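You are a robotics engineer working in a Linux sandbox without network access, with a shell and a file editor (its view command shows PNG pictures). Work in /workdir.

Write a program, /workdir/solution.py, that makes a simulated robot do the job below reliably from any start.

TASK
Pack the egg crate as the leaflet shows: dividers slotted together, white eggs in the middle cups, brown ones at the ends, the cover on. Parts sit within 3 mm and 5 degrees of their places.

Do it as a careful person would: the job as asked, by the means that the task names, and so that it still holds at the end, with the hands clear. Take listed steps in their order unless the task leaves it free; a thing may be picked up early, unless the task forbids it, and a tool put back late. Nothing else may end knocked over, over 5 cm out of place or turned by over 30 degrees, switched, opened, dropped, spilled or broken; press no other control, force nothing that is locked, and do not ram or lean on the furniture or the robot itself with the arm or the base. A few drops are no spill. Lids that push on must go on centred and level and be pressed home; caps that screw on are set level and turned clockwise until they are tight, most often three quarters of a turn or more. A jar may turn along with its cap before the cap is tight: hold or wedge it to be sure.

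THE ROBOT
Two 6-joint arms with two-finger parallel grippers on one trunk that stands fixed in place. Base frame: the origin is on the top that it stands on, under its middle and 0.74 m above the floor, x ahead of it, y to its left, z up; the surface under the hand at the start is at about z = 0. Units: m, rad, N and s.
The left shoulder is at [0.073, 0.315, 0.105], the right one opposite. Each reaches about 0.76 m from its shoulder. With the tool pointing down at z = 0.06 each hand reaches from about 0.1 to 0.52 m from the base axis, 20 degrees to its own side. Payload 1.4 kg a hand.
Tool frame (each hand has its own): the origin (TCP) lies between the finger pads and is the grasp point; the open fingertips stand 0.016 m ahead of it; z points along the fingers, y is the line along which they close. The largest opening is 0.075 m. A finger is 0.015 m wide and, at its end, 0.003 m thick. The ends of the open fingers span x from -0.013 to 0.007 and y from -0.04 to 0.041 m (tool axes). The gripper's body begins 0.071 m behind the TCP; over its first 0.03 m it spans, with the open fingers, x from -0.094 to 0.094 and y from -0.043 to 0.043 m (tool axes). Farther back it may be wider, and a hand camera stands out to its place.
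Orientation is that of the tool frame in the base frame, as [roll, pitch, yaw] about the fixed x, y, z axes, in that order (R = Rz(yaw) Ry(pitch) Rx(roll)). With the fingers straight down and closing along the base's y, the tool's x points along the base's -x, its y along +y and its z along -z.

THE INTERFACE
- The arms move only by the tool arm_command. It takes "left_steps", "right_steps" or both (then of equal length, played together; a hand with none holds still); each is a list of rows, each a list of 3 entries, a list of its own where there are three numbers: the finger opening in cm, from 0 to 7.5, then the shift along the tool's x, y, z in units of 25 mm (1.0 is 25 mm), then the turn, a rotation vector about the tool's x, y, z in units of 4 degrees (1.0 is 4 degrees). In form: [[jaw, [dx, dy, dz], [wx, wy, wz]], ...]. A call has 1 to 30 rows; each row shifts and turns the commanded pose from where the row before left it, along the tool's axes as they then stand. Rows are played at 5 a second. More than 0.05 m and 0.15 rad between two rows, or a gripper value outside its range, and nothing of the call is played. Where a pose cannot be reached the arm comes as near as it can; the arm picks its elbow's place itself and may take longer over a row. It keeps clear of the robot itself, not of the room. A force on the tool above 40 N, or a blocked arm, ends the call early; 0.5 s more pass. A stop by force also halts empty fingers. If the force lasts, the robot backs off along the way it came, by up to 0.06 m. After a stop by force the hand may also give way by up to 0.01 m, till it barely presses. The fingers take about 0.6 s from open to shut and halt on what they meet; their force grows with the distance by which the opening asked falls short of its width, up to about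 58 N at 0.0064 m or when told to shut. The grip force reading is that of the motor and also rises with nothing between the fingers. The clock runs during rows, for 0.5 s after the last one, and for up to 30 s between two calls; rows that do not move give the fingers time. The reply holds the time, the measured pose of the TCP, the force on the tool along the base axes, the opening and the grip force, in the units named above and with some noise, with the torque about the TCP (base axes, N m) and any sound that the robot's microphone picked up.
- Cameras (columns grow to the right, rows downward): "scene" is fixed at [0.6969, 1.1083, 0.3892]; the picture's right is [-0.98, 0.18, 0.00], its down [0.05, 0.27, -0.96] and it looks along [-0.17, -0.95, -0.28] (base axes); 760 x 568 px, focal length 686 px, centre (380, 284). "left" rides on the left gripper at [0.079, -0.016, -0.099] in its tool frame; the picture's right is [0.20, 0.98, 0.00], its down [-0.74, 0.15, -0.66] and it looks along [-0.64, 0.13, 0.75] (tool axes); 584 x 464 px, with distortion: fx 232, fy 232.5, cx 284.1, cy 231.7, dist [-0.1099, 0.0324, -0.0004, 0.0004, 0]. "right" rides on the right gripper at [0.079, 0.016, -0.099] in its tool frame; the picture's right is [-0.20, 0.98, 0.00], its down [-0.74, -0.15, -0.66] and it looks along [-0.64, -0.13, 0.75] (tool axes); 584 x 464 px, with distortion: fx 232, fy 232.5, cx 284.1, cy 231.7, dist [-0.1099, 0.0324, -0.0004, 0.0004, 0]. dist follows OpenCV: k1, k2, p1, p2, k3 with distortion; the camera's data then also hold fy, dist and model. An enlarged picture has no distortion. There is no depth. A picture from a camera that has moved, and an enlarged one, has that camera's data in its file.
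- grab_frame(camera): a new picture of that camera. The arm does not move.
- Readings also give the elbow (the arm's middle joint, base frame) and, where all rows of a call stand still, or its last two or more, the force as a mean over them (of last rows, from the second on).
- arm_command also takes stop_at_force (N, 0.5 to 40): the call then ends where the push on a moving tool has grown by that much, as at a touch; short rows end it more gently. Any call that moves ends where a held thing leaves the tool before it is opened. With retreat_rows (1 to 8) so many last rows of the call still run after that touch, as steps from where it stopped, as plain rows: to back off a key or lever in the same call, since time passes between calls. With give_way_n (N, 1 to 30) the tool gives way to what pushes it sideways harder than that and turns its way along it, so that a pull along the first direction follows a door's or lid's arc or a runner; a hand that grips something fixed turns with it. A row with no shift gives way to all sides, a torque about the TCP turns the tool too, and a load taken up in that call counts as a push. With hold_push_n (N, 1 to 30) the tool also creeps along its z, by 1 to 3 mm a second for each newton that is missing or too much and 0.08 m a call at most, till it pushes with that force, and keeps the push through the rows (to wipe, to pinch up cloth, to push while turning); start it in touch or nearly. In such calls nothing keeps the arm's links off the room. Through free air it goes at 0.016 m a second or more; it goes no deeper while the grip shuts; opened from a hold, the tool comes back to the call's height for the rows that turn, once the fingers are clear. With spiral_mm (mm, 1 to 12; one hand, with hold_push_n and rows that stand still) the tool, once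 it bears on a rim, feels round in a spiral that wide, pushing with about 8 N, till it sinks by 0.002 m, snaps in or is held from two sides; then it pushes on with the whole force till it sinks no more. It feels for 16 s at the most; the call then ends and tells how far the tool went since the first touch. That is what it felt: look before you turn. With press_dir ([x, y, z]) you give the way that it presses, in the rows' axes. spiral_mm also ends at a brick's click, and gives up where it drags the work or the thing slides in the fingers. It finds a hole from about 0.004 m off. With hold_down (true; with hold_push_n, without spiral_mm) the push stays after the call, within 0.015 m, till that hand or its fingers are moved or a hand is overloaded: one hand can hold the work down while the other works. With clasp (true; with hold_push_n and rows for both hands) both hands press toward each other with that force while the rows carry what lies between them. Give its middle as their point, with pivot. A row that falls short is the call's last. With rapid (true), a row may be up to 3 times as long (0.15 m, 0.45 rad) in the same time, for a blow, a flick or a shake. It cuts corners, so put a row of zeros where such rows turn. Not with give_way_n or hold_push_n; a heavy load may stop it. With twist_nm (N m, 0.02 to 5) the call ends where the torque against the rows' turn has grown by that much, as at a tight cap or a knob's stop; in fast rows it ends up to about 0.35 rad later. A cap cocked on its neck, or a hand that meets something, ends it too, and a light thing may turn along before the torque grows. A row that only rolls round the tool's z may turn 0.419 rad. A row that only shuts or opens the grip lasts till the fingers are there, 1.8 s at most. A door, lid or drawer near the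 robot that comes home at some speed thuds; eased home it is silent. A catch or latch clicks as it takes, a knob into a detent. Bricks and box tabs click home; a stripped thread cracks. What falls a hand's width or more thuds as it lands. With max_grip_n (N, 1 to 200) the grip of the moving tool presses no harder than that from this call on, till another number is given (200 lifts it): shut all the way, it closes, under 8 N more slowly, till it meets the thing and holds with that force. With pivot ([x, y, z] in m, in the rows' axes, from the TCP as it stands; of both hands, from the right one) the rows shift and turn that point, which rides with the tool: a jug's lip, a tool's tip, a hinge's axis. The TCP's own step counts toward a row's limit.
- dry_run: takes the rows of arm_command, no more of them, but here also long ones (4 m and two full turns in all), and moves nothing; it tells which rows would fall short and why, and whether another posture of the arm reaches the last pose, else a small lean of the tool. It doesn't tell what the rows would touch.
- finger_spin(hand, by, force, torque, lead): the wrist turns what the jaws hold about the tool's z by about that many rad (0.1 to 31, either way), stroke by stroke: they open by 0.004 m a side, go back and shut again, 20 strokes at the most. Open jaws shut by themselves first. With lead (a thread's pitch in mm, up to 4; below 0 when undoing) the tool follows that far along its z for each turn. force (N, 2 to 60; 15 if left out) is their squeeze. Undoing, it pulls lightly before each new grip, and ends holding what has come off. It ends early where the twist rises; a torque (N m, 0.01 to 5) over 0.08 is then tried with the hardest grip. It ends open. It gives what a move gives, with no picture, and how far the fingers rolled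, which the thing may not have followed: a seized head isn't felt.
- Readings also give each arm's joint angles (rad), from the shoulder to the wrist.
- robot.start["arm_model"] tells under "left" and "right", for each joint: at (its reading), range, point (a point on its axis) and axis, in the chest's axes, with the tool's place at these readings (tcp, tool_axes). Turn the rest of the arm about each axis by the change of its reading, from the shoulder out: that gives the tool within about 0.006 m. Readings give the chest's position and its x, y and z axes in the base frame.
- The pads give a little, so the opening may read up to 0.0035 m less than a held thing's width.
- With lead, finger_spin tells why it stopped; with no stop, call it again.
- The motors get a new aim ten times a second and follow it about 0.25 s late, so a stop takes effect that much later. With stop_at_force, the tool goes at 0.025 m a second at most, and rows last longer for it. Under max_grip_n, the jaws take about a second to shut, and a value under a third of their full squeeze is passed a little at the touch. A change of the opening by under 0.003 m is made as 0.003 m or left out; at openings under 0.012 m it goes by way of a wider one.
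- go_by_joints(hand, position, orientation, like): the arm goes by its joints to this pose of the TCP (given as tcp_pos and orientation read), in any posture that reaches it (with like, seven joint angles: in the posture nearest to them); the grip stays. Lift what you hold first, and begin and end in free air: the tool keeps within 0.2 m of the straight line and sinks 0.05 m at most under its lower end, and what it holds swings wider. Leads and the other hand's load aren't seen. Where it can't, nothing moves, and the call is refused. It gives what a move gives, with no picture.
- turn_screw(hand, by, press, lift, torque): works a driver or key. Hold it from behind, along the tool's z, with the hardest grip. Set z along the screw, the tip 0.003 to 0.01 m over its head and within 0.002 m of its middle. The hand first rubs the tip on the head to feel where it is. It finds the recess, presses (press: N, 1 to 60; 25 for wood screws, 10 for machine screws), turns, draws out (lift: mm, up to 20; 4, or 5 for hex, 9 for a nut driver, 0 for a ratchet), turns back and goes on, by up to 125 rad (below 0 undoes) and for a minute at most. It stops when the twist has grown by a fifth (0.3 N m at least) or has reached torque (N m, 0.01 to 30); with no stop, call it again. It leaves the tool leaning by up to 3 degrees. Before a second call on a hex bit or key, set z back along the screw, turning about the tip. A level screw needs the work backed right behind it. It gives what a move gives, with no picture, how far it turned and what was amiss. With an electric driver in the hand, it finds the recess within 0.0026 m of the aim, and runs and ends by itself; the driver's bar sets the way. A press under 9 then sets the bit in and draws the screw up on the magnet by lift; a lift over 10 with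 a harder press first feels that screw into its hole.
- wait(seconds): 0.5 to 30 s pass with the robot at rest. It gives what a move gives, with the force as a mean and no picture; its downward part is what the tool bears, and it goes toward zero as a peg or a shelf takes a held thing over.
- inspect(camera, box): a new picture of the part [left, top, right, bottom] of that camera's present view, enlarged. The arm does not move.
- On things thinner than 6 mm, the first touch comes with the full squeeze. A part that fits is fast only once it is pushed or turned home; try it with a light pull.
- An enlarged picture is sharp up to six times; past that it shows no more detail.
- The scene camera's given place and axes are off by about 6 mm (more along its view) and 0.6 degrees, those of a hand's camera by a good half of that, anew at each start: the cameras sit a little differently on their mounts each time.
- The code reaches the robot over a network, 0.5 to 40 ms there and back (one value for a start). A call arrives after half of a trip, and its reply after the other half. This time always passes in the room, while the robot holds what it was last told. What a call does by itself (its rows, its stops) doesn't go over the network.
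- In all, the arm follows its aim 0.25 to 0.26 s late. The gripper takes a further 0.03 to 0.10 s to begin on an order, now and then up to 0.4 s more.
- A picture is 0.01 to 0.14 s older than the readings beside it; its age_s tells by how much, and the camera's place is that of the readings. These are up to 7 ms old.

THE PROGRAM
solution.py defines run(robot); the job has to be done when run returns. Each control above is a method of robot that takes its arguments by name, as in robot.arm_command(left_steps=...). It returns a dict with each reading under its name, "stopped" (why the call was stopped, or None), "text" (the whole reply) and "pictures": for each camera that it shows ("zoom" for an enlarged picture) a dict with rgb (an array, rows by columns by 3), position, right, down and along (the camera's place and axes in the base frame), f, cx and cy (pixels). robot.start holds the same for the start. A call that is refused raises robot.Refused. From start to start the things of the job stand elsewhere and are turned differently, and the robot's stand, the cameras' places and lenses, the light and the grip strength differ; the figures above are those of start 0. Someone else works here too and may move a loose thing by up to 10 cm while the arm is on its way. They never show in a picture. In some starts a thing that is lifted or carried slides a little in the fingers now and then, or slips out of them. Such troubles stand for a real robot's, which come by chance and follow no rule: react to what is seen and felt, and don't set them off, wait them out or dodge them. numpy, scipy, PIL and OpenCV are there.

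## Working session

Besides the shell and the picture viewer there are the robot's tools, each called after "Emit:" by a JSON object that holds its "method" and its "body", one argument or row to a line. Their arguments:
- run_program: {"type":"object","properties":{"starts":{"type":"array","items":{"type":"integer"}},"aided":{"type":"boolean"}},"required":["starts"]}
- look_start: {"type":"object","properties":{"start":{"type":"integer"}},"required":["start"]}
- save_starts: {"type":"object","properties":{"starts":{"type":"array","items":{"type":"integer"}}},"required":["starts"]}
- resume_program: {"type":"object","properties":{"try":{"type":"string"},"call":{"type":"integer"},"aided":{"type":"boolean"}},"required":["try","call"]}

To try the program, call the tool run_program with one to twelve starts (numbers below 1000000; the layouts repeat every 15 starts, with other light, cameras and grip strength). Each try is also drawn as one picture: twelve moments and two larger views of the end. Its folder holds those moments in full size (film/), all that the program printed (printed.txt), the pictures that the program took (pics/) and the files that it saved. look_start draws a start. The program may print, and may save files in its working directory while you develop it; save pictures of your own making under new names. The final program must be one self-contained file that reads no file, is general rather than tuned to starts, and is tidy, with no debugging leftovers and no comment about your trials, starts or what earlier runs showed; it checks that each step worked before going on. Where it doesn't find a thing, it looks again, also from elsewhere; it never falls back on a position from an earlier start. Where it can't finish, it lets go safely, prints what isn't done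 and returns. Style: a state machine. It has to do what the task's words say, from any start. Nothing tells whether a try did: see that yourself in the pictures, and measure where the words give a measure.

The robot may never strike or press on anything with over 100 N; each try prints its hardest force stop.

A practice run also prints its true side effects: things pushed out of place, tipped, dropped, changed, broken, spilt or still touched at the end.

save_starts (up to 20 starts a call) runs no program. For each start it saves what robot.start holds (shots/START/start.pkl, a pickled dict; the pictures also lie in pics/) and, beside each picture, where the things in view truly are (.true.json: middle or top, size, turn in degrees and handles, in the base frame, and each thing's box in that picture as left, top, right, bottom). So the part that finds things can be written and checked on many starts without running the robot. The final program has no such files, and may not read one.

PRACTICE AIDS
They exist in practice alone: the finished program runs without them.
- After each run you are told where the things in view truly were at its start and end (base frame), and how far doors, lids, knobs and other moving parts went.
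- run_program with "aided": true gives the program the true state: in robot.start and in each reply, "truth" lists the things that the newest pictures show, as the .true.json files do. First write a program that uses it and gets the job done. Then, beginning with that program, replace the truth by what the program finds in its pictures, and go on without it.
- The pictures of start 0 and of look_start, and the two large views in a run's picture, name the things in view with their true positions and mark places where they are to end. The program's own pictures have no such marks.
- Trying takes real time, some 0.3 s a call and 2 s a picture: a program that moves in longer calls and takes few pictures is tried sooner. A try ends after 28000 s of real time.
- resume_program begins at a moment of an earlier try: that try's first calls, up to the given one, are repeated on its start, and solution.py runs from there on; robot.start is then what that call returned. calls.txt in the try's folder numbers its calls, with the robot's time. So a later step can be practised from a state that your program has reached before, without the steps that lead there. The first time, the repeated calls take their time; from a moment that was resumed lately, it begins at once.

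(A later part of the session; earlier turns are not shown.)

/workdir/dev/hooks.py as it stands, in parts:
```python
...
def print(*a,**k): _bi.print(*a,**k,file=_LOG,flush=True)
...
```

Emit:
{"method": "run_program", "body": {
  "starts": [108,123,114,116,117,118,119,120,121,122,124,126]
}}

```text
start 108: the program ran to its end; ended at 637 s after 482 calls; force stops 0; side effects: none; picture: runs/083_start108/film.png
truly, at the start (base frame, m): egg crate middle [0.463, 0.164, 0.014], turned 70.0 degrees; long divider middle [0.583, 0.435, 0.019], turned -135.0 degrees; short divider middle [0.52, 0.499, 0.019], turned -135.0 degrees; short divider middle [0.552, 0.467, 0.019], turned -135.0 degrees; brown hen egg middle [0.211, 0.015, 0.038], turned -135.0 degrees; white hen egg middle [0.267, 0.07, 0.038], turned -135.0 degrees; brown hen egg middle [0.03, -0.159, 0.021], turned -45.0 degrees; brown hen egg middle [0.211, 0.125, 0.038], turned -135.0 degrees; white hen egg middle [0.101, 0.015, 0.038], turned -135.0 degrees; brown hen egg middle [0.156, 0.07, 0.038], turned -135.0 degrees; crate cover middle [0.803, 0.331, 0.047], turned 13.0 degrees; leaflet middle [0.544, -0.077, 0.133], turned -135.0 degrees
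truly, at the end (base frame, m): egg crate middle [0.463, 0.164, 0.014], turned 70.0 degrees; long divider middle [0.463, 0.164, 0.024], turned -110.0 degrees; short divider middle [0.473, 0.192, 0.024], turned 160.0 degrees; short divider middle [0.452, 0.135, 0.024], turned 160.0 degrees; brown hen egg middle [0.512, 0.21, 0.041], turned -50.0 degrees; white hen egg middle [0.491, 0.154, 0.041], turned -66.0 degrees; brown hen egg middle [0.47, 0.097, 0.041], turned -123.0 degrees; brown hen egg middle [0.414, 0.118, 0.041], turned -155.0 degrees; white hen egg middle [0.435, 0.174, 0.041], turned -65.0 degrees; brown hen egg middle [0.455, 0.23, 0.041], turned -140.0 degrees; crate cover middle [0.462, 0.163, 0.058], turned 70.0 degrees; leaflet middle [0.544, -0.077, 0.133], turned -135.0 degrees
Setback: things have moved.
The brown one doesn't sit well.
The crate is packed.

start 123: the program ran to its end; ended at 555 s after 404 calls; force stops 0; side effects: none; picture: runs/083_start123/film.png
truly, at the start (base frame, m): egg crate middle [0.463, 0.164, 0.014], turned 70.0 degrees; long divider middle [0.583, 0.435, 0.019], turned -135.0 degrees; short divider middle [0.52, 0.499, 0.019], turned -135.0 degrees; short divider middle [0.552, 0.467, 0.019], turned -135.0 degrees; brown hen egg middle [0.211, 0.015, 0.038], turned -135.0 degrees; white hen egg middle [0.267, 0.07, 0.038], turned -135.0 degrees; brown hen egg middle [0.03, -0.159, 0.021], turned -45.0 degrees; brown hen egg middle [0.211, 0.125, 0.038], turned -135.0 degrees; white hen egg middle [0.101, 0.015, 0.038], turned -135.0 degrees; brown hen egg middle [0.156, 0.07, 0.038], turned -135.0 degrees; crate cover middle [0.803, 0.331, 0.047], turned 13.0 degrees; leaflet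 middle [0.544, -0.077, 0.133], turned -135.0 degrees
truly, at the end (base frame, m): egg crate middle [0.462, 0.164, 0.014], turned 70.0 degrees; long divider middle [0.462, 0.164, 0.024], turned -110.0 degrees; short divider middle [0.472, 0.192, 0.024], turned 160.0 degrees; short divider middle [0.452, 0.136, 0.024], turned 160.0 degrees; brown hen egg middle [0.511, 0.21, 0.041], turned -50.0 degrees; white hen egg middle [0.49, 0.154, 0.041], turned -66.0 degrees; brown hen egg middle [0.455, 0.231, 0.041], turned -145.0 degrees; brown hen egg middle [0.414, 0.118, 0.041], turned -65.0 degrees; white hen egg middle [0.434, 0.174, 0.041], turned -35.0 degrees; brown hen egg middle [0.47, 0.097, 0.041], turned -140.0 degrees; crate cover middle [0.463, 0.163, 0.058], turned 70.0 degrees; leaflet middle [0.544, -0.077, 0.133], turned -135.0 degrees
Setback: the right arm stopped: it fell short.
The crate is packed.

start 114: the program ran to its end; ended at 509 s after 395 calls; force stops 0; side effects: none; picture: runs/083_start114/film.png
truly, at the start (base frame, m): egg crate middle [0.428, 0.185, 0.014], turned -59.0 degrees; long divider middle [0.583, 0.364, 0.019], turned -135.0 degrees; short divider middle [0.52, 0.428, 0.019], turned -135.0 degrees; short divider middle [0.552, 0.396, 0.019], turned -135.0 degrees; brown hen egg middle [0.211, -0.056, 0.038], turned -135.0 degrees; white hen egg middle [0.267, -0.001, 0.038], turned -135.0 degrees; brown hen egg middle [0.156, -0.111, 0.038], turned -135.0 degrees; brown hen egg middle [0.332, 0.161, 0.023], turned -90.0 degrees; white hen egg middle [0.101, -0.056, 0.038], turned -135.0 degrees; brown hen egg middle [0.156, -0.001, 0.038], turned -135.0 degrees; crate cover middle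 [0.734, 0.197, 0.047], turned 47.0 degrees; leaflet middle [0.527, -0.087, 0.133], turned -136.0 degrees
truly, at the end (base frame, m): egg crate middle [0.428, 0.185, 0.014], turned -59.0 degrees; long divider middle [0.428, 0.185, 0.024], turned 122.0 degrees; short divider middle [0.443, 0.16, 0.024], turned -149.0 degrees; short divider middle [0.412, 0.21, 0.024], turned -149.0 degrees; brown hen egg middle [0.422, 0.252, 0.041], turned -91.0 degrees; white hen egg middle [0.402, 0.17, 0.041], turned -89.0 degrees; brown hen egg middle [0.434, 0.119, 0.041], turned -73.0 degrees; brown hen egg middle [0.485, 0.15, 0.041], turned 130.0 degrees; white hen egg middle [0.453, 0.201, 0.041], turned -71.0 degrees; brown hen egg middle [0.371, 0.221, 0.041], turned -71.0 degrees; crate cover middle [0.428, 0.184, 0.058], turned -59.0 degrees
The crate is packed.

start 116: the program ran to its end; ended at 753 s after 520 calls; force stops 0; side effects: none; picture: runs/083_start116/film.png
truly, at the start (base frame, m): egg crate middle [0.334, 0.289, 0.014], turned -134.0 degrees; long divider middle [0.513, 0.506, 0.019], turned -135.0 degrees; short divider middle [0.449, 0.569, 0.019], turned -135.0 degrees; short divider middle [0.481, 0.537, 0.019], turned -135.0 degrees; brown hen egg middle [0.141, 0.086, 0.038], turned -135.0 degrees; white hen egg middle [0.196, 0.141, 0.038], turned -135.0 degrees; brown hen egg middle [0.086, 0.03, 0.038], turned -135.0 degrees; brown hen egg middle [0.141, 0.196, 0.038], turned -135.0 degrees; white hen egg middle [0.03, 0.086, 0.038], turned -135.0 degrees; brown hen egg middle [0.086, 0.141, 0.038], turned -135.0 degrees; crate cover middle [0.635, 0.395, 0.047], turned -13.0 degrees; leaflet middle [0.372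, -0.007, 0.133], turned -141.0 degrees
truly, at the end (base frame, m): egg crate middle [0.334, 0.289, 0.014], turned -134.0 degrees; long divider middle [0.334, 0.289, 0.024], turned -134.0 degrees; short divider middle [0.354, 0.311, 0.024], turned 136.0 degrees; short divider middle [0.313, 0.267, 0.024], turned 136.0 degrees; brown hen egg middle [0.397, 0.311, 0.041], turned 170.0 degrees; white hen egg middle [0.312, 0.31, 0.041], turned -120.0 degrees; brown hen egg middle [0.314, 0.225, 0.041], turned 15.0 degrees; brown hen egg middle [0.271, 0.266, 0.041], turned 136.0 degrees; white hen egg middle [0.355, 0.268, 0.041], turned 1.0 degrees; brown hen egg middle [0.354, 0.353, 0.041], turned -75.0 degrees; crate cover middle [0.334, 0.289, 0.058], turned 46.0 degrees; leaflet middle [0.372, -0.007, 0.133], turned -141.0 degrees
Setback: the long one doesn't go in.
Setback: the left arm stopped: stopped in row 9 (left hand): the held thing left the tool; the commanded pose is now the measured one.
The brown one doesn't sit well.
The crate is packed.

start 117: the program ran to its end; ended at 490 s after 384 calls; force stops 0; side effects: none; picture: runs/083_start117/film.png
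truly, at the start (base frame, m): egg crate middle [0.487, 0.18, 0.014], turned 22.0 degrees; long divider middle [0.583, 0.435, 0.019], turned -135.0 degrees; short divider middle [0.52, 0.499, 0.019], turned -135.0 degrees; short divider middle [0.552, 0.467, 0.019], turned -135.0 degrees; brown hen egg middle [0.211, 0.015, 0.038], turned -135.0 degrees; white hen egg middle [0.267, 0.07, 0.038], turned -135.0 degrees; brown hen egg middle [0.116, -0.125, 0.028], turned -101.0 degrees; brown hen egg middle [0.211, 0.125, 0.038], turned -135.0 degrees; white hen egg middle [0.101, 0.015, 0.038], turned -135.0 degrees; brown hen egg middle [0.156, 0.07, 0.038], turned -135.0 degrees; crate cover middle [0.719, 0.362, 0.047], turned 87.0 degrees; leaflet middle [0.558, -0.073, 0.133], turned -134.0 degrees
truly, at the end (base frame, m): egg crate middle [0.487, 0.18, 0.014], turned 22.0 degrees; long divider middle [0.486, 0.179, 0.024], turned -158.0 degrees; short divider middle [0.514, 0.191, 0.024], turned 112.0 degrees; short divider middle [0.459, 0.168, 0.024], turned 112.0 degrees; brown hen egg middle [0.554, 0.174, 0.041], turned -98.0 degrees; white hen egg middle [0.475, 0.207, 0.041], turned -102.0 degrees; brown hen egg middle [0.42, 0.185, 0.041], turned -101.0 degrees; brown hen egg middle [0.442, 0.129, 0.041], turned -126.0 degrees; white hen egg middle [0.498, 0.152, 0.041], turned -8.0 degrees; brown hen egg middle [0.531, 0.23, 0.041], turned -82.0 degrees; crate cover middle [0.487, 0.179, 0.058], turned 22.0 degrees; leaflet middle [0.558, -0.073, 0.133], turned -134.0 degrees
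The crate is packed.

start 118: the program ran to its end; ended at 534 s after 412 calls; force stops 0; side effects: none; picture: runs/083_start118/film.png
truly, at the start (base frame, m): egg crate middle [0.329, 0.21, 0.014], turned 101.0 degrees; long divider middle [0.583, 0.364, 0.019], turned -135.0 degrees; short divider middle [0.52, 0.428, 0.019], turned -135.0 degrees; short divider middle [0.552, 0.396, 0.019], turned -135.0 degrees; brown hen egg middle [0.211, -0.056, 0.038], turned -135.0 degrees; white hen egg middle [0.267, -0.001, 0.038], turned -135.0 degrees; brown hen egg middle [0.253, -0.202, 0.028], turned -48.0 degrees; brown hen egg middle [0.211, 0.054, 0.038], turned -135.0 degrees; white hen egg middle [0.101, -0.056, 0.038], turned -135.0 degrees; brown hen egg middle [0.156, -0.001, 0.038], turned -135.0 degrees; crate cover middle [0.724, 0.17, 0.047], turned -125.0 degrees; leaflet middle [0.522, -0.124, 0.133], turned -135.0 degrees
truly, at the end (base frame, m): egg crate middle [0.329, 0.21, 0.014], turned 101.0 degrees; long divider middle [0.329, 0.21, 0.024], turned 101.0 degrees; short divider middle [0.334, 0.181, 0.024], turned -169.0 degrees; short divider middle [0.323, 0.239, 0.024], turned -169.0 degrees; brown hen egg middle [0.369, 0.157, 0.041], turned -94.0 degrees; white hen egg middle [0.299, 0.204, 0.041], turned -110.0 degrees; brown hen egg middle [0.31, 0.145, 0.041], turned -29.0 degrees; brown hen egg middle [0.288, 0.263, 0.041], turned -109.0 degrees; white hen egg middle [0.358, 0.216, 0.041], turned -79.0 degrees; brown hen egg middle [0.347, 0.274, 0.041], turned -93.0 degrees; crate cover middle [0.328, 0.209, 0.058], turned -79.0 degrees
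The crate is packed.

start 119: the program ran to its end; ended at 542 s after 402 calls; force stops 0; side effects: none; picture: runs/083_start119/film.png
truly, at the start (base frame, m): egg crate middle [0.357, 0.267, 0.014], turned -80.0 degrees; long divider middle [0.583, 0.435, 0.019], turned -135.0 degrees; short divider middle [0.52, 0.499, 0.019], turned -135.0 degrees; short divider middle [0.552, 0.467, 0.019], turned -135.0 degrees; brown hen egg middle [0.211, 0.015, 0.038], turned -135.0 degrees; white hen egg middle [0.267, 0.07, 0.038], turned -135.0 degrees; brown hen egg middle [0.001, -0.13, 0.021], turned -137.0 degrees; brown hen egg middle [0.243, 0.188, 0.021], turned 21.0 degrees; white hen egg middle [0.101, 0.015, 0.038], turned -135.0 degrees; brown hen egg middle [0.156, 0.07, 0.038], turned -135.0 degrees; crate cover middle [0.752, 0.213, 0.047], turned 165.0 degrees; leaflet middle [0.48, -0.094, 0.133], turned -134.0 degrees
truly, at the end (base frame, m): egg crate middle [0.357, 0.267, 0.014], turned -80.0 degrees; long divider middle [0.357, 0.267, 0.024], turned 100.0 degrees; short divider middle [0.363, 0.238, 0.024], turned -170.0 degrees; short divider middle [0.352, 0.296, 0.024], turned -170.0 degrees; brown hen egg middle [0.376, 0.332, 0.041], turned -110.0 degrees; white hen egg middle [0.328, 0.262, 0.041], turned -124.0 degrees; brown hen egg middle [0.339, 0.203, 0.041], turned -124.0 degrees; brown hen egg middle [0.317, 0.321, 0.041], turned -128.0 degrees; white hen egg middle [0.387, 0.273, 0.041], turned 11.0 degrees; brown hen egg middle [0.398, 0.213, 0.041], turned -94.0 degrees; crate cover middle [0.357, 0.267, 0.058], turned 100.0 degrees; leaflet middle [0.48, -0.094, 0.133], turned -134.0 degrees
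The crate is packed.

start 120: the program ran to its end; ended at 460 s after 364 calls; force stops 0; side effects: none; picture: runs/083_start120/film.png
truly, at the start (base frame, m): egg crate middle [0.414, 0.224, 0.014], turned 123.0 degrees; long divider middle [0.619, 0.4, 0.019], turned -135.0 degrees; short divider middle [0.555, 0.463, 0.019], turned -135.0 degrees; short divider middle [0.587, 0.431, 0.019], turned -135.0 degrees; brown hen egg middle [0.247, -0.021, 0.038], turned -135.0 degrees; white hen egg middle [0.302, 0.035, 0.038], turned -135.0 degrees; brown hen egg middle [0.192, -0.076, 0.038], turned -135.0 degrees; brown hen egg middle [0.247, 0.09, 0.038], turned -135.0 degrees; white hen egg middle [0.136, -0.021, 0.038], turned -135.0 degrees; brown hen egg middle [0.192, 0.035, 0.038], turned -135.0 degrees; crate cover middle [0.762, 0.174, 0.047], turned -95.0 degrees; leaflet middle [0.516, -0.177, 0.133], turned -133.0 degrees
truly, at the end (base frame, m): egg crate middle [0.414, 0.224, 0.014], turned 123.0 degrees; long divider middle [0.414, 0.224, 0.024], turned 123.0 degrees; short divider middle [0.43, 0.199, 0.024], turned -147.0 degrees; short divider middle [0.398, 0.249, 0.024], turned -147.0 degrees; brown hen egg middle [0.407, 0.29, 0.041], turned -87.0 degrees; white hen egg middle [0.389, 0.208, 0.041], turned -102.0 degrees; brown hen egg middle [0.472, 0.19, 0.041], turned -71.0 degrees; brown hen egg middle [0.357, 0.258, 0.041], turned -102.0 degrees; white hen egg middle [0.44, 0.24, 0.041], turned -71.0 degrees; brown hen egg middle [0.422, 0.157, 0.041], turned -87.0 degrees; crate cover middle [0.414, 0.224, 0.058], turned -57.0 degrees; leaflet middle [0.516, -0.177, 0.133], turned -133.0 degrees
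The crate is packed.

start 121: the program ran to its end; ended at 480 s after 368 calls; force stops 0; side effects: none; picture: runs/083_start121/film.png
truly, at the start (base frame, m): egg crate middle [0.403, 0.153, 0.014], turned -126.0 degrees; long divider middle [0.583, 0.435, 0.019], turned -135.0 degrees; short divider middle [0.52, 0.499, 0.019], turned -135.0 degrees; short divider middle [0.552, 0.467, 0.019], turned -135.0 degrees; brown hen egg middle [0.211, 0.015, 0.038], turned -135.0 degrees; white hen egg middle [0.267, 0.07, 0.038], turned -135.0 degrees; brown hen egg middle [0.156, -0.04, 0.038], turned -135.0 degrees; brown hen egg middle [0.211, 0.125, 0.038], turned -135.0 degrees; white hen egg middle [0.101, 0.015, 0.038], turned -135.0 degrees; brown hen egg middle [0.156, 0.07, 0.038], turned -135.0 degrees; crate cover middle [0.758, 0.305, 0.047], turned 93.0 degrees; leaflet middle [0.516, -0.074, 0.133], turned -126.0 degrees
truly, at the end (base frame, m): egg crate middle [0.403, 0.153, 0.014], turned -126.0 degrees; long divider middle [0.403, 0.153, 0.024], turned -126.0 degrees; short divider middle [0.421, 0.177, 0.024], turned 144.0 degrees; short divider middle [0.385, 0.128, 0.024], turned 144.0 degrees; brown hen egg middle [0.463, 0.183, 0.041], turned -69.0 degrees; white hen egg middle [0.379, 0.171, 0.041], turned -81.0 degrees; brown hen egg middle [0.391, 0.087, 0.041], turned -51.0 degrees; brown hen egg middle [0.343, 0.122, 0.041], turned -81.0 degrees; white hen egg middle [0.427, 0.135, 0.041], turned 53.0 degrees; brown hen egg middle [0.414, 0.219, 0.041], turned -51.0 degrees; crate cover middle [0.402, 0.152, 0.058], turned 54.0 degrees; leaflet middle [0.516, -0.074, 0.133], turned -126.0 degrees
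The crate is packed.

start 122: the program ran to its end; ended at 477 s after 378 calls; force stops 0; side effects: none; picture: runs/083_start122/film.png
truly, at the start (base frame, m): egg crate middle [0.405, 0.184, 0.014], turned -94.0 degrees; long divider middle [0.583, 0.364, 0.019], turned -135.0 degrees; short divider middle [0.52, 0.428, 0.019], turned -135.0 degrees; short divider middle [0.552, 0.396, 0.019], turned -135.0 degrees; brown hen egg middle [0.211, -0.056, 0.038], turned -135.0 degrees; white hen egg middle [0.267, -0.001, 0.038], turned -135.0 degrees; brown hen egg middle [0.156, -0.111, 0.038], turned -135.0 degrees; brown hen egg middle [0.211, 0.054, 0.038], turned -135.0 degrees; white hen egg middle [0.101, -0.056, 0.038], turned -135.0 degrees; brown hen egg middle [0.156, -0.001, 0.038], turned -135.0 degrees; crate cover middle [0.778, 0.288, 0.047], turned -179.0 degrees; leaflet middle [0.57, -0.136, 0.133], turned -134.0 degrees
truly, at the end (base frame, m): egg crate middle [0.405, 0.184, 0.014], turned -94.0 degrees; long divider middle [0.405, 0.184, 0.024], turned 86.0 degrees; short divider middle [0.402, 0.153, 0.024], turned 176.0 degrees; short divider middle [0.407, 0.213, 0.024], turned 176.0 degrees; brown hen egg middle [0.439, 0.241, 0.041], turned -124.0 degrees; white hen egg middle [0.435, 0.182, 0.041], turned -124.0 degrees; brown hen egg middle [0.43, 0.122, 0.041], turned -109.0 degrees; brown hen egg middle [0.379, 0.246, 0.041], turned -34.0 degrees; white hen egg middle [0.375, 0.186, 0.041], turned -109.0 degrees; brown hen egg middle [0.37, 0.126, 0.041], turned -18.0 degrees; crate cover middle [0.404, 0.183, 0.058], turned 86.0 degrees; leaflet middle [0.57, -0.136, 0.133], turned -134.0 degrees
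The crate is packed.

start 124: the program ran to its end; ended at 462 s after 363 calls; force stops 0; side effects: none; picture: runs/083_start124/film.png
truly, at the start (base frame, m): egg crate middle [0.391, 0.246, 0.014], turned -112.0 degrees; long divider middle [0.583, 0.435, 0.019], turned -135.0 degrees; short divider middle [0.52, 0.499, 0.019], turned -135.0 degrees; short divider middle [0.552, 0.467, 0.019], turned -135.0 degrees; brown hen egg middle [0.211, 0.015, 0.038], turned -135.0 degrees; white hen egg middle [0.267, 0.07, 0.038], turned -135.0 degrees; brown hen egg middle [0.156, -0.04, 0.038], turned -135.0 degrees; brown hen egg middle [0.211, 0.125, 0.038], turned -135.0 degrees; white hen egg middle [0.101, 0.015, 0.038], turned -135.0 degrees; brown hen egg middle [0.156, 0.07, 0.038], turned -135.0 degrees; crate cover middle [0.747, 0.358, 0.047], turned -147.0 degrees; leaflet middle [0.499, -0.087, 0.133], turned -138.0 degrees
truly, at the end (base frame, m): egg crate middle [0.391, 0.246, 0.014], turned -112.0 degrees; long divider middle [0.391, 0.246, 0.024], turned -112.0 degrees; short divider middle [0.402, 0.273, 0.024], turned 158.0 degrees; short divider middle [0.379, 0.218, 0.024], turned 158.0 degrees; brown hen egg middle [0.386, 0.313, 0.041], turned -52.0 degrees; white hen egg middle [0.363, 0.257, 0.041], turned -67.0 degrees; brown hen egg middle [0.396, 0.179, 0.041], turned -37.0 degrees; brown hen egg middle [0.341, 0.201, 0.041], turned -66.0 degrees; white hen egg middle [0.418, 0.234, 0.041], turned 37.0 degrees; brown hen egg middle [0.441, 0.29, 0.041], turned -36.0 degrees; crate cover middle [0.39, 0.245, 0.058], turned -112.0 degrees; leaflet middle [0.499, -0.087, 0.133], turned -138.0 degrees
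The crate is packed.

start 126: the program ran to its end; ended at 658 s after 480 calls; force stops 0; side effects: none; picture: runs/083_start126/film.png
truly, at the start (base frame, m): egg crate middle [0.451, 0.149, 0.014], turned 54.0 degrees; long divider middle [0.583, 0.435, 0.019], turned -135.0 degrees; short divider middle [0.52, 0.499, 0.019], turned -135.0 degrees; short divider middle [0.552, 0.467, 0.019], turned -135.0 degrees; brown hen egg middle [0.211, 0.015, 0.038], turned -135.0 degrees; white hen egg middle [0.267, 0.07, 0.038], turned -135.0 degrees; brown hen egg middle [0.156, -0.04, 0.038], turned -135.0 degrees; brown hen egg middle [0.264, 0.327, 0.028], turned 132.0 degrees; white hen egg middle [0.101, 0.015, 0.038], turned -135.0 degrees; brown hen egg middle [0.156, 0.07, 0.038], turned -135.0 degrees; crate cover middle [0.735, 0.329, 0.047], turned -61.0 degrees; leaflet middle [0.507, -0.114, 0.133], turned -133.0 degrees
truly, at the end (base frame, m): egg crate middle [0.451, 0.149, 0.014], turned 54.0 degrees; long divider middle [0.451, 0.149, 0.024], turned -126.0 degrees; short divider middle [0.469, 0.173, 0.024], turned 144.0 degrees; short divider middle [0.434, 0.124, 0.024], turned 144.0 degrees; brown hen egg middle [0.511, 0.179, 0.041], turned -67.0 degrees; white hen egg middle [0.427, 0.167, 0.041], turned -81.0 degrees; brown hen egg middle [0.44, 0.083, 0.041], turned -51.0 degrees; brown hen egg middle [0.391, 0.118, 0.041], turned 96.0 degrees; white hen egg middle [0.475, 0.131, 0.041], turned 23.0 degrees; brown hen egg middle [0.462, 0.215, 0.041], turned -141.0 degrees; crate cover middle [0.451, 0.149, 0.058], turned -126.0 degrees; leaflet middle [0.507, -0.114, 0.133], turned -133.0 degrees
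The crate is packed.
```

```bash
cd /workdir && md5sum solution.py && python3 - <<'E'
import numpy as np, itertools
# crate(x,y,yaw); long; short; short; eggs b,w,b,b,w,b; cover
D={
108:[(463,164,70),(463,164,-110),(473,192,160),(452,135,160),(512,210),(491,154),(470,97),(414,118),(435,174),(455,230),(462,163,70)],
123:[(462,164,70),(462,164,-110),(472,192,160),(452,136,160),(511,210),(490,154),(455,231),(414,118),(434,174),(470,97),(463,163,70)],
114:[(428,185,-59),(428,185,122),(443,160,-149),(412,210,-149),(422,252),(402,170),(434,119),(485,150),(453,201),(371,221),(428,184,-59)],
116:[(334,289,-134),(334,289,-134),(354,311,136),(313,267,136),(397,311),(312,310),(314,225),(271,266),(355,268),(354,353),(334,289,46)],
117:[(487,180,22),(486,179,-158),(514,191,112),(459,168,112),(554,174),(475,207),(420,185),(442,129),(498,152),(531,230),(487,179,22)],
118:[(329,210,101),(329,210,101),(334,181,-169),(323,239,-169),(369,157),(299,204),(310,145),(288,263),(358,216),(347,274),(328,209,-79)],
119:[(357,267,-80),(357,267,100),(363,238,-170),(352,296,-170),(376,332),(328,262),(339,203),(317,321),(387,273),(398,213),(357,267,100)],
120:[(414,224,123),(414,224,123),(430,199,-147),(398,249,-147),(407,290),(389,208),(472,190),(357,258),(440,240),(422,157),(414,224,-57)],
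121:[(403,153,-126),(403,153,-126),(421,177,144),(385,128,144),(463,183),(379,171),(391,87),(343,122),(427,135),(414,219),(402,152,54)],
122:[(405,184,-94),(405,184,86),(402,153,176),(407,213,176),(439,241),(435,182),(430,122),(379,246),(375,186),(370,126),(404,183,86)],
124:[(391,246,-112),(391,246,-112),(402,273,158),(379,218,158),(386,313),(363,257),(396,179),(341,201),(418,234),(441,290),(390,245,-112)],
126:[(451,149,54),(451,149,-126),(469,173,144),(434,124,144),(511,179),(427,167),(440,83),(391,118),(475,131),(462,215),(451,149,-126)]}
for s,d in D.items():
    c=np.array(d[0][:2]);a=np.radians(d[0][2]);R=np.array([[np.cos(a),np.sin(a)],[-np.sin(a),np.cos(a)]])
    L=[R@(np.array(p[:2])-c) for p in d]
    div=max(np.linalg.norm(L[1]),*(np.linalg.norm(np.abs(L[k])-(30,0)) for k in(2,3)))
    egg=max(np.linalg.norm(np.abs(L[4+k])-((0,30) if col=='w' else (60,30))) for k,col in enumerate('bwbbwb'))
    turn=max(abs((d[k][2]-d[0][2]-o+90)%180-90) for k,o in((1,0),(2,90),(3,90),(10,0)))
    print(s,f'dividers {div:.1f} eggs {egg:.1f} cover {np.linalg.norm(L[10]):.1f} turn {turn}', len({tuple(np.round(l/30)) for l in L[4:10]}))
E
grep -n "#" solution.py | grep -iE "start [0-9]|run |trial|debug|todo" ; grep -n "open(\|pickle\|truth" solution.py
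```

```text
6fe761c599f8e3c8c1d27380047bf728  solution.py
108 dividers 1.1 eggs 0.8 cover 1.4 turn 0 6
123 dividers 0.3 eggs 0.8 cover 1.4 turn 0 6
114 dividers 0.9 eggs 1.2 cover 1.0 turn 1 6
116 dividers 0.9 eggs 0.7 cover 0.0 turn 0 6
117 dividers 1.4 eggs 1.1 cover 1.0 turn 0 6
118 dividers 0.9 eggs 1.1 cover 1.4 turn 0 6
119 dividers 1.0 eggs 1.2 cover 0.0 turn 0 6
120 dividers 0.4 eggs 0.9 cover 0.0 turn 0 6
121 dividers 0.8 eggs 1.0 cover 1.4 turn 0 6
122 dividers 1.4 eggs 0.9 cover 1.4 turn 0 6
124 dividers 0.8 eggs 1.1 cover 1.4 turn 0 6
126 dividers 1.0 eggs 1.0 cover 0.0 turn 0 6
```

View /workdir/runs/083_start116/film.png

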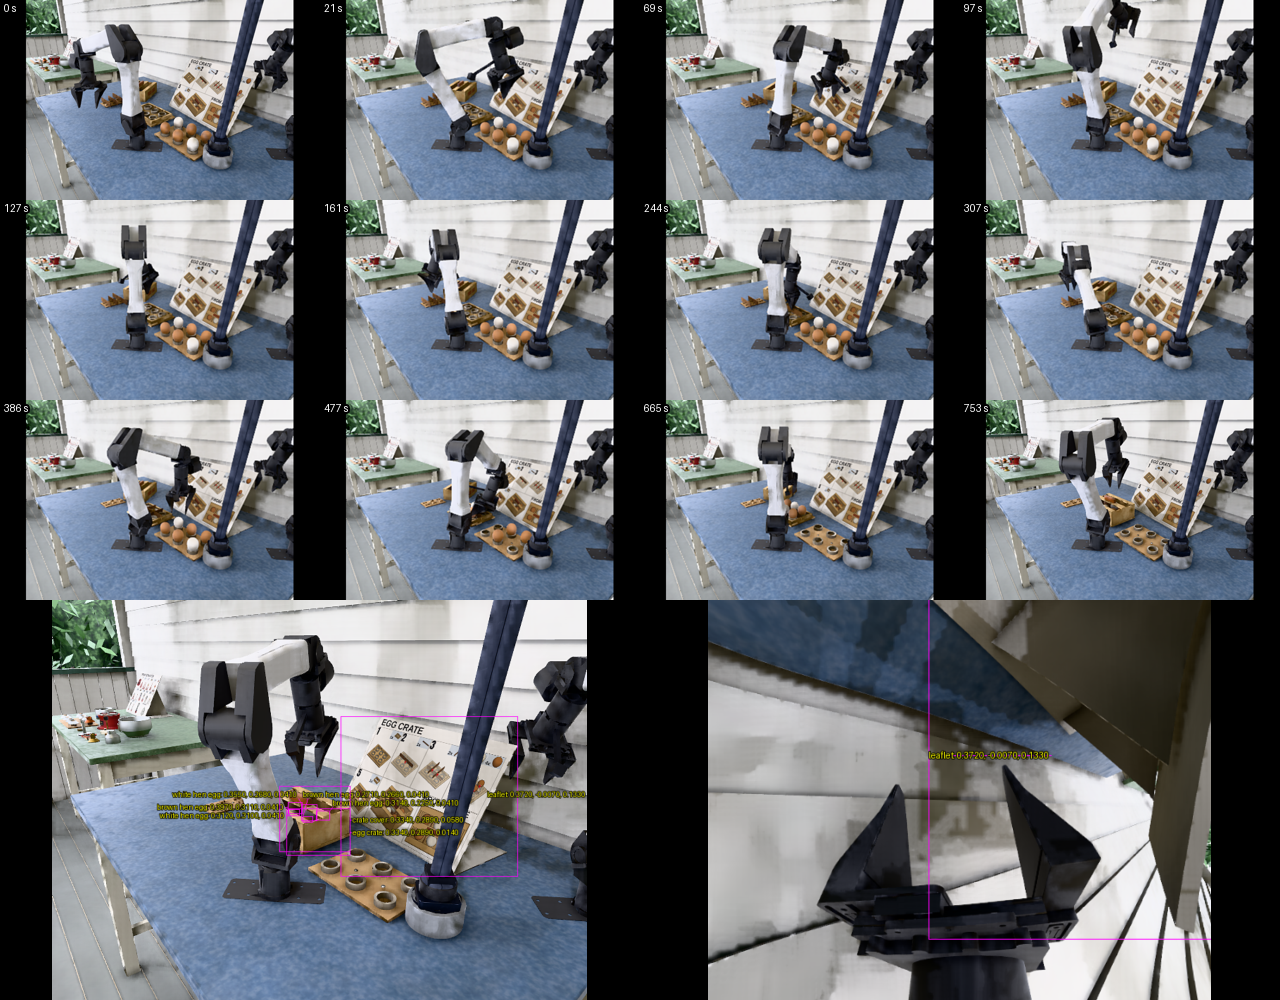

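View /workdir/runs/083_start108/film.png

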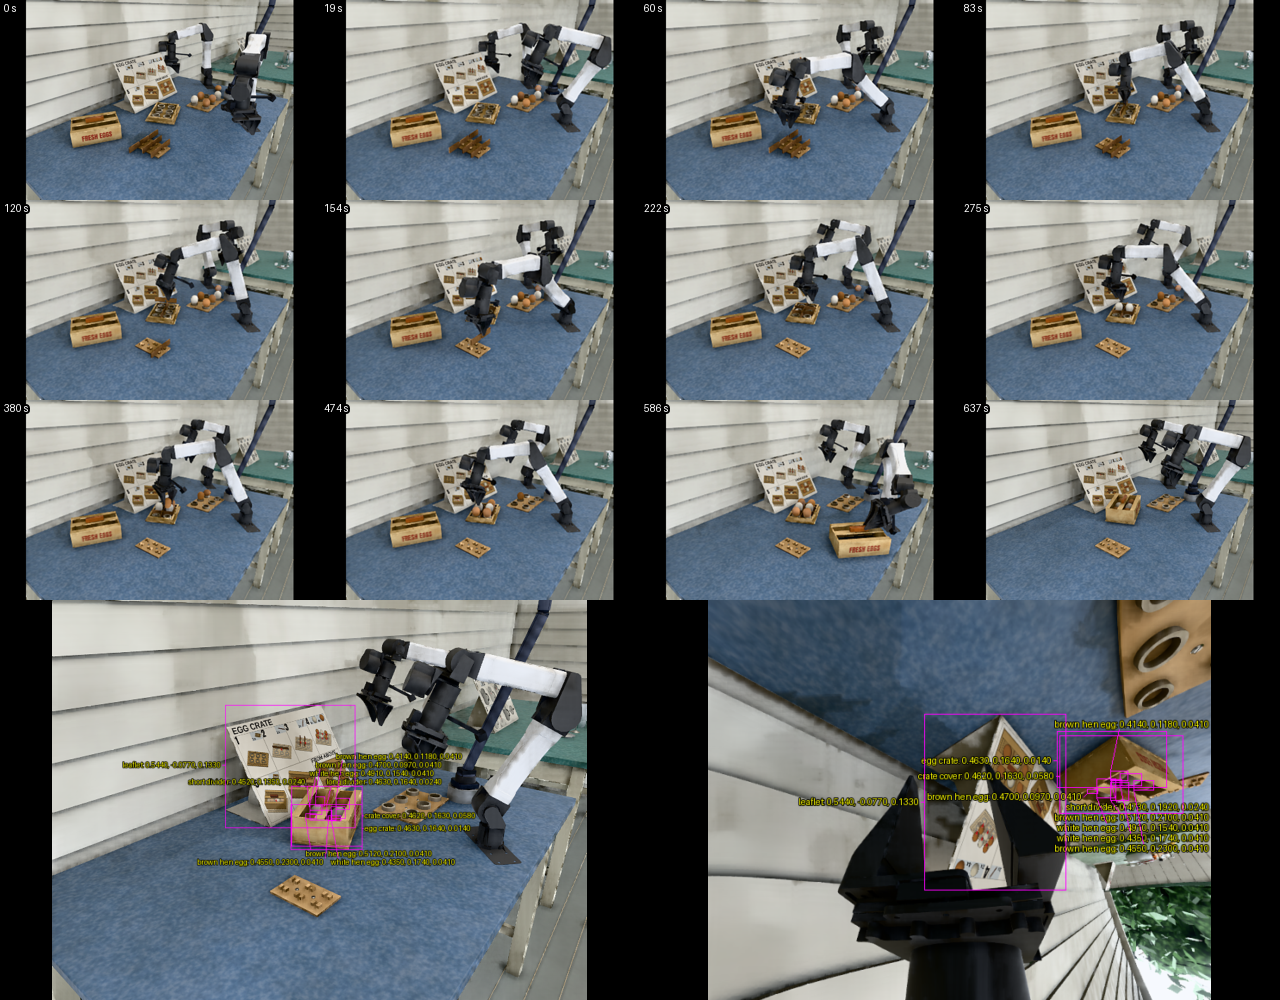

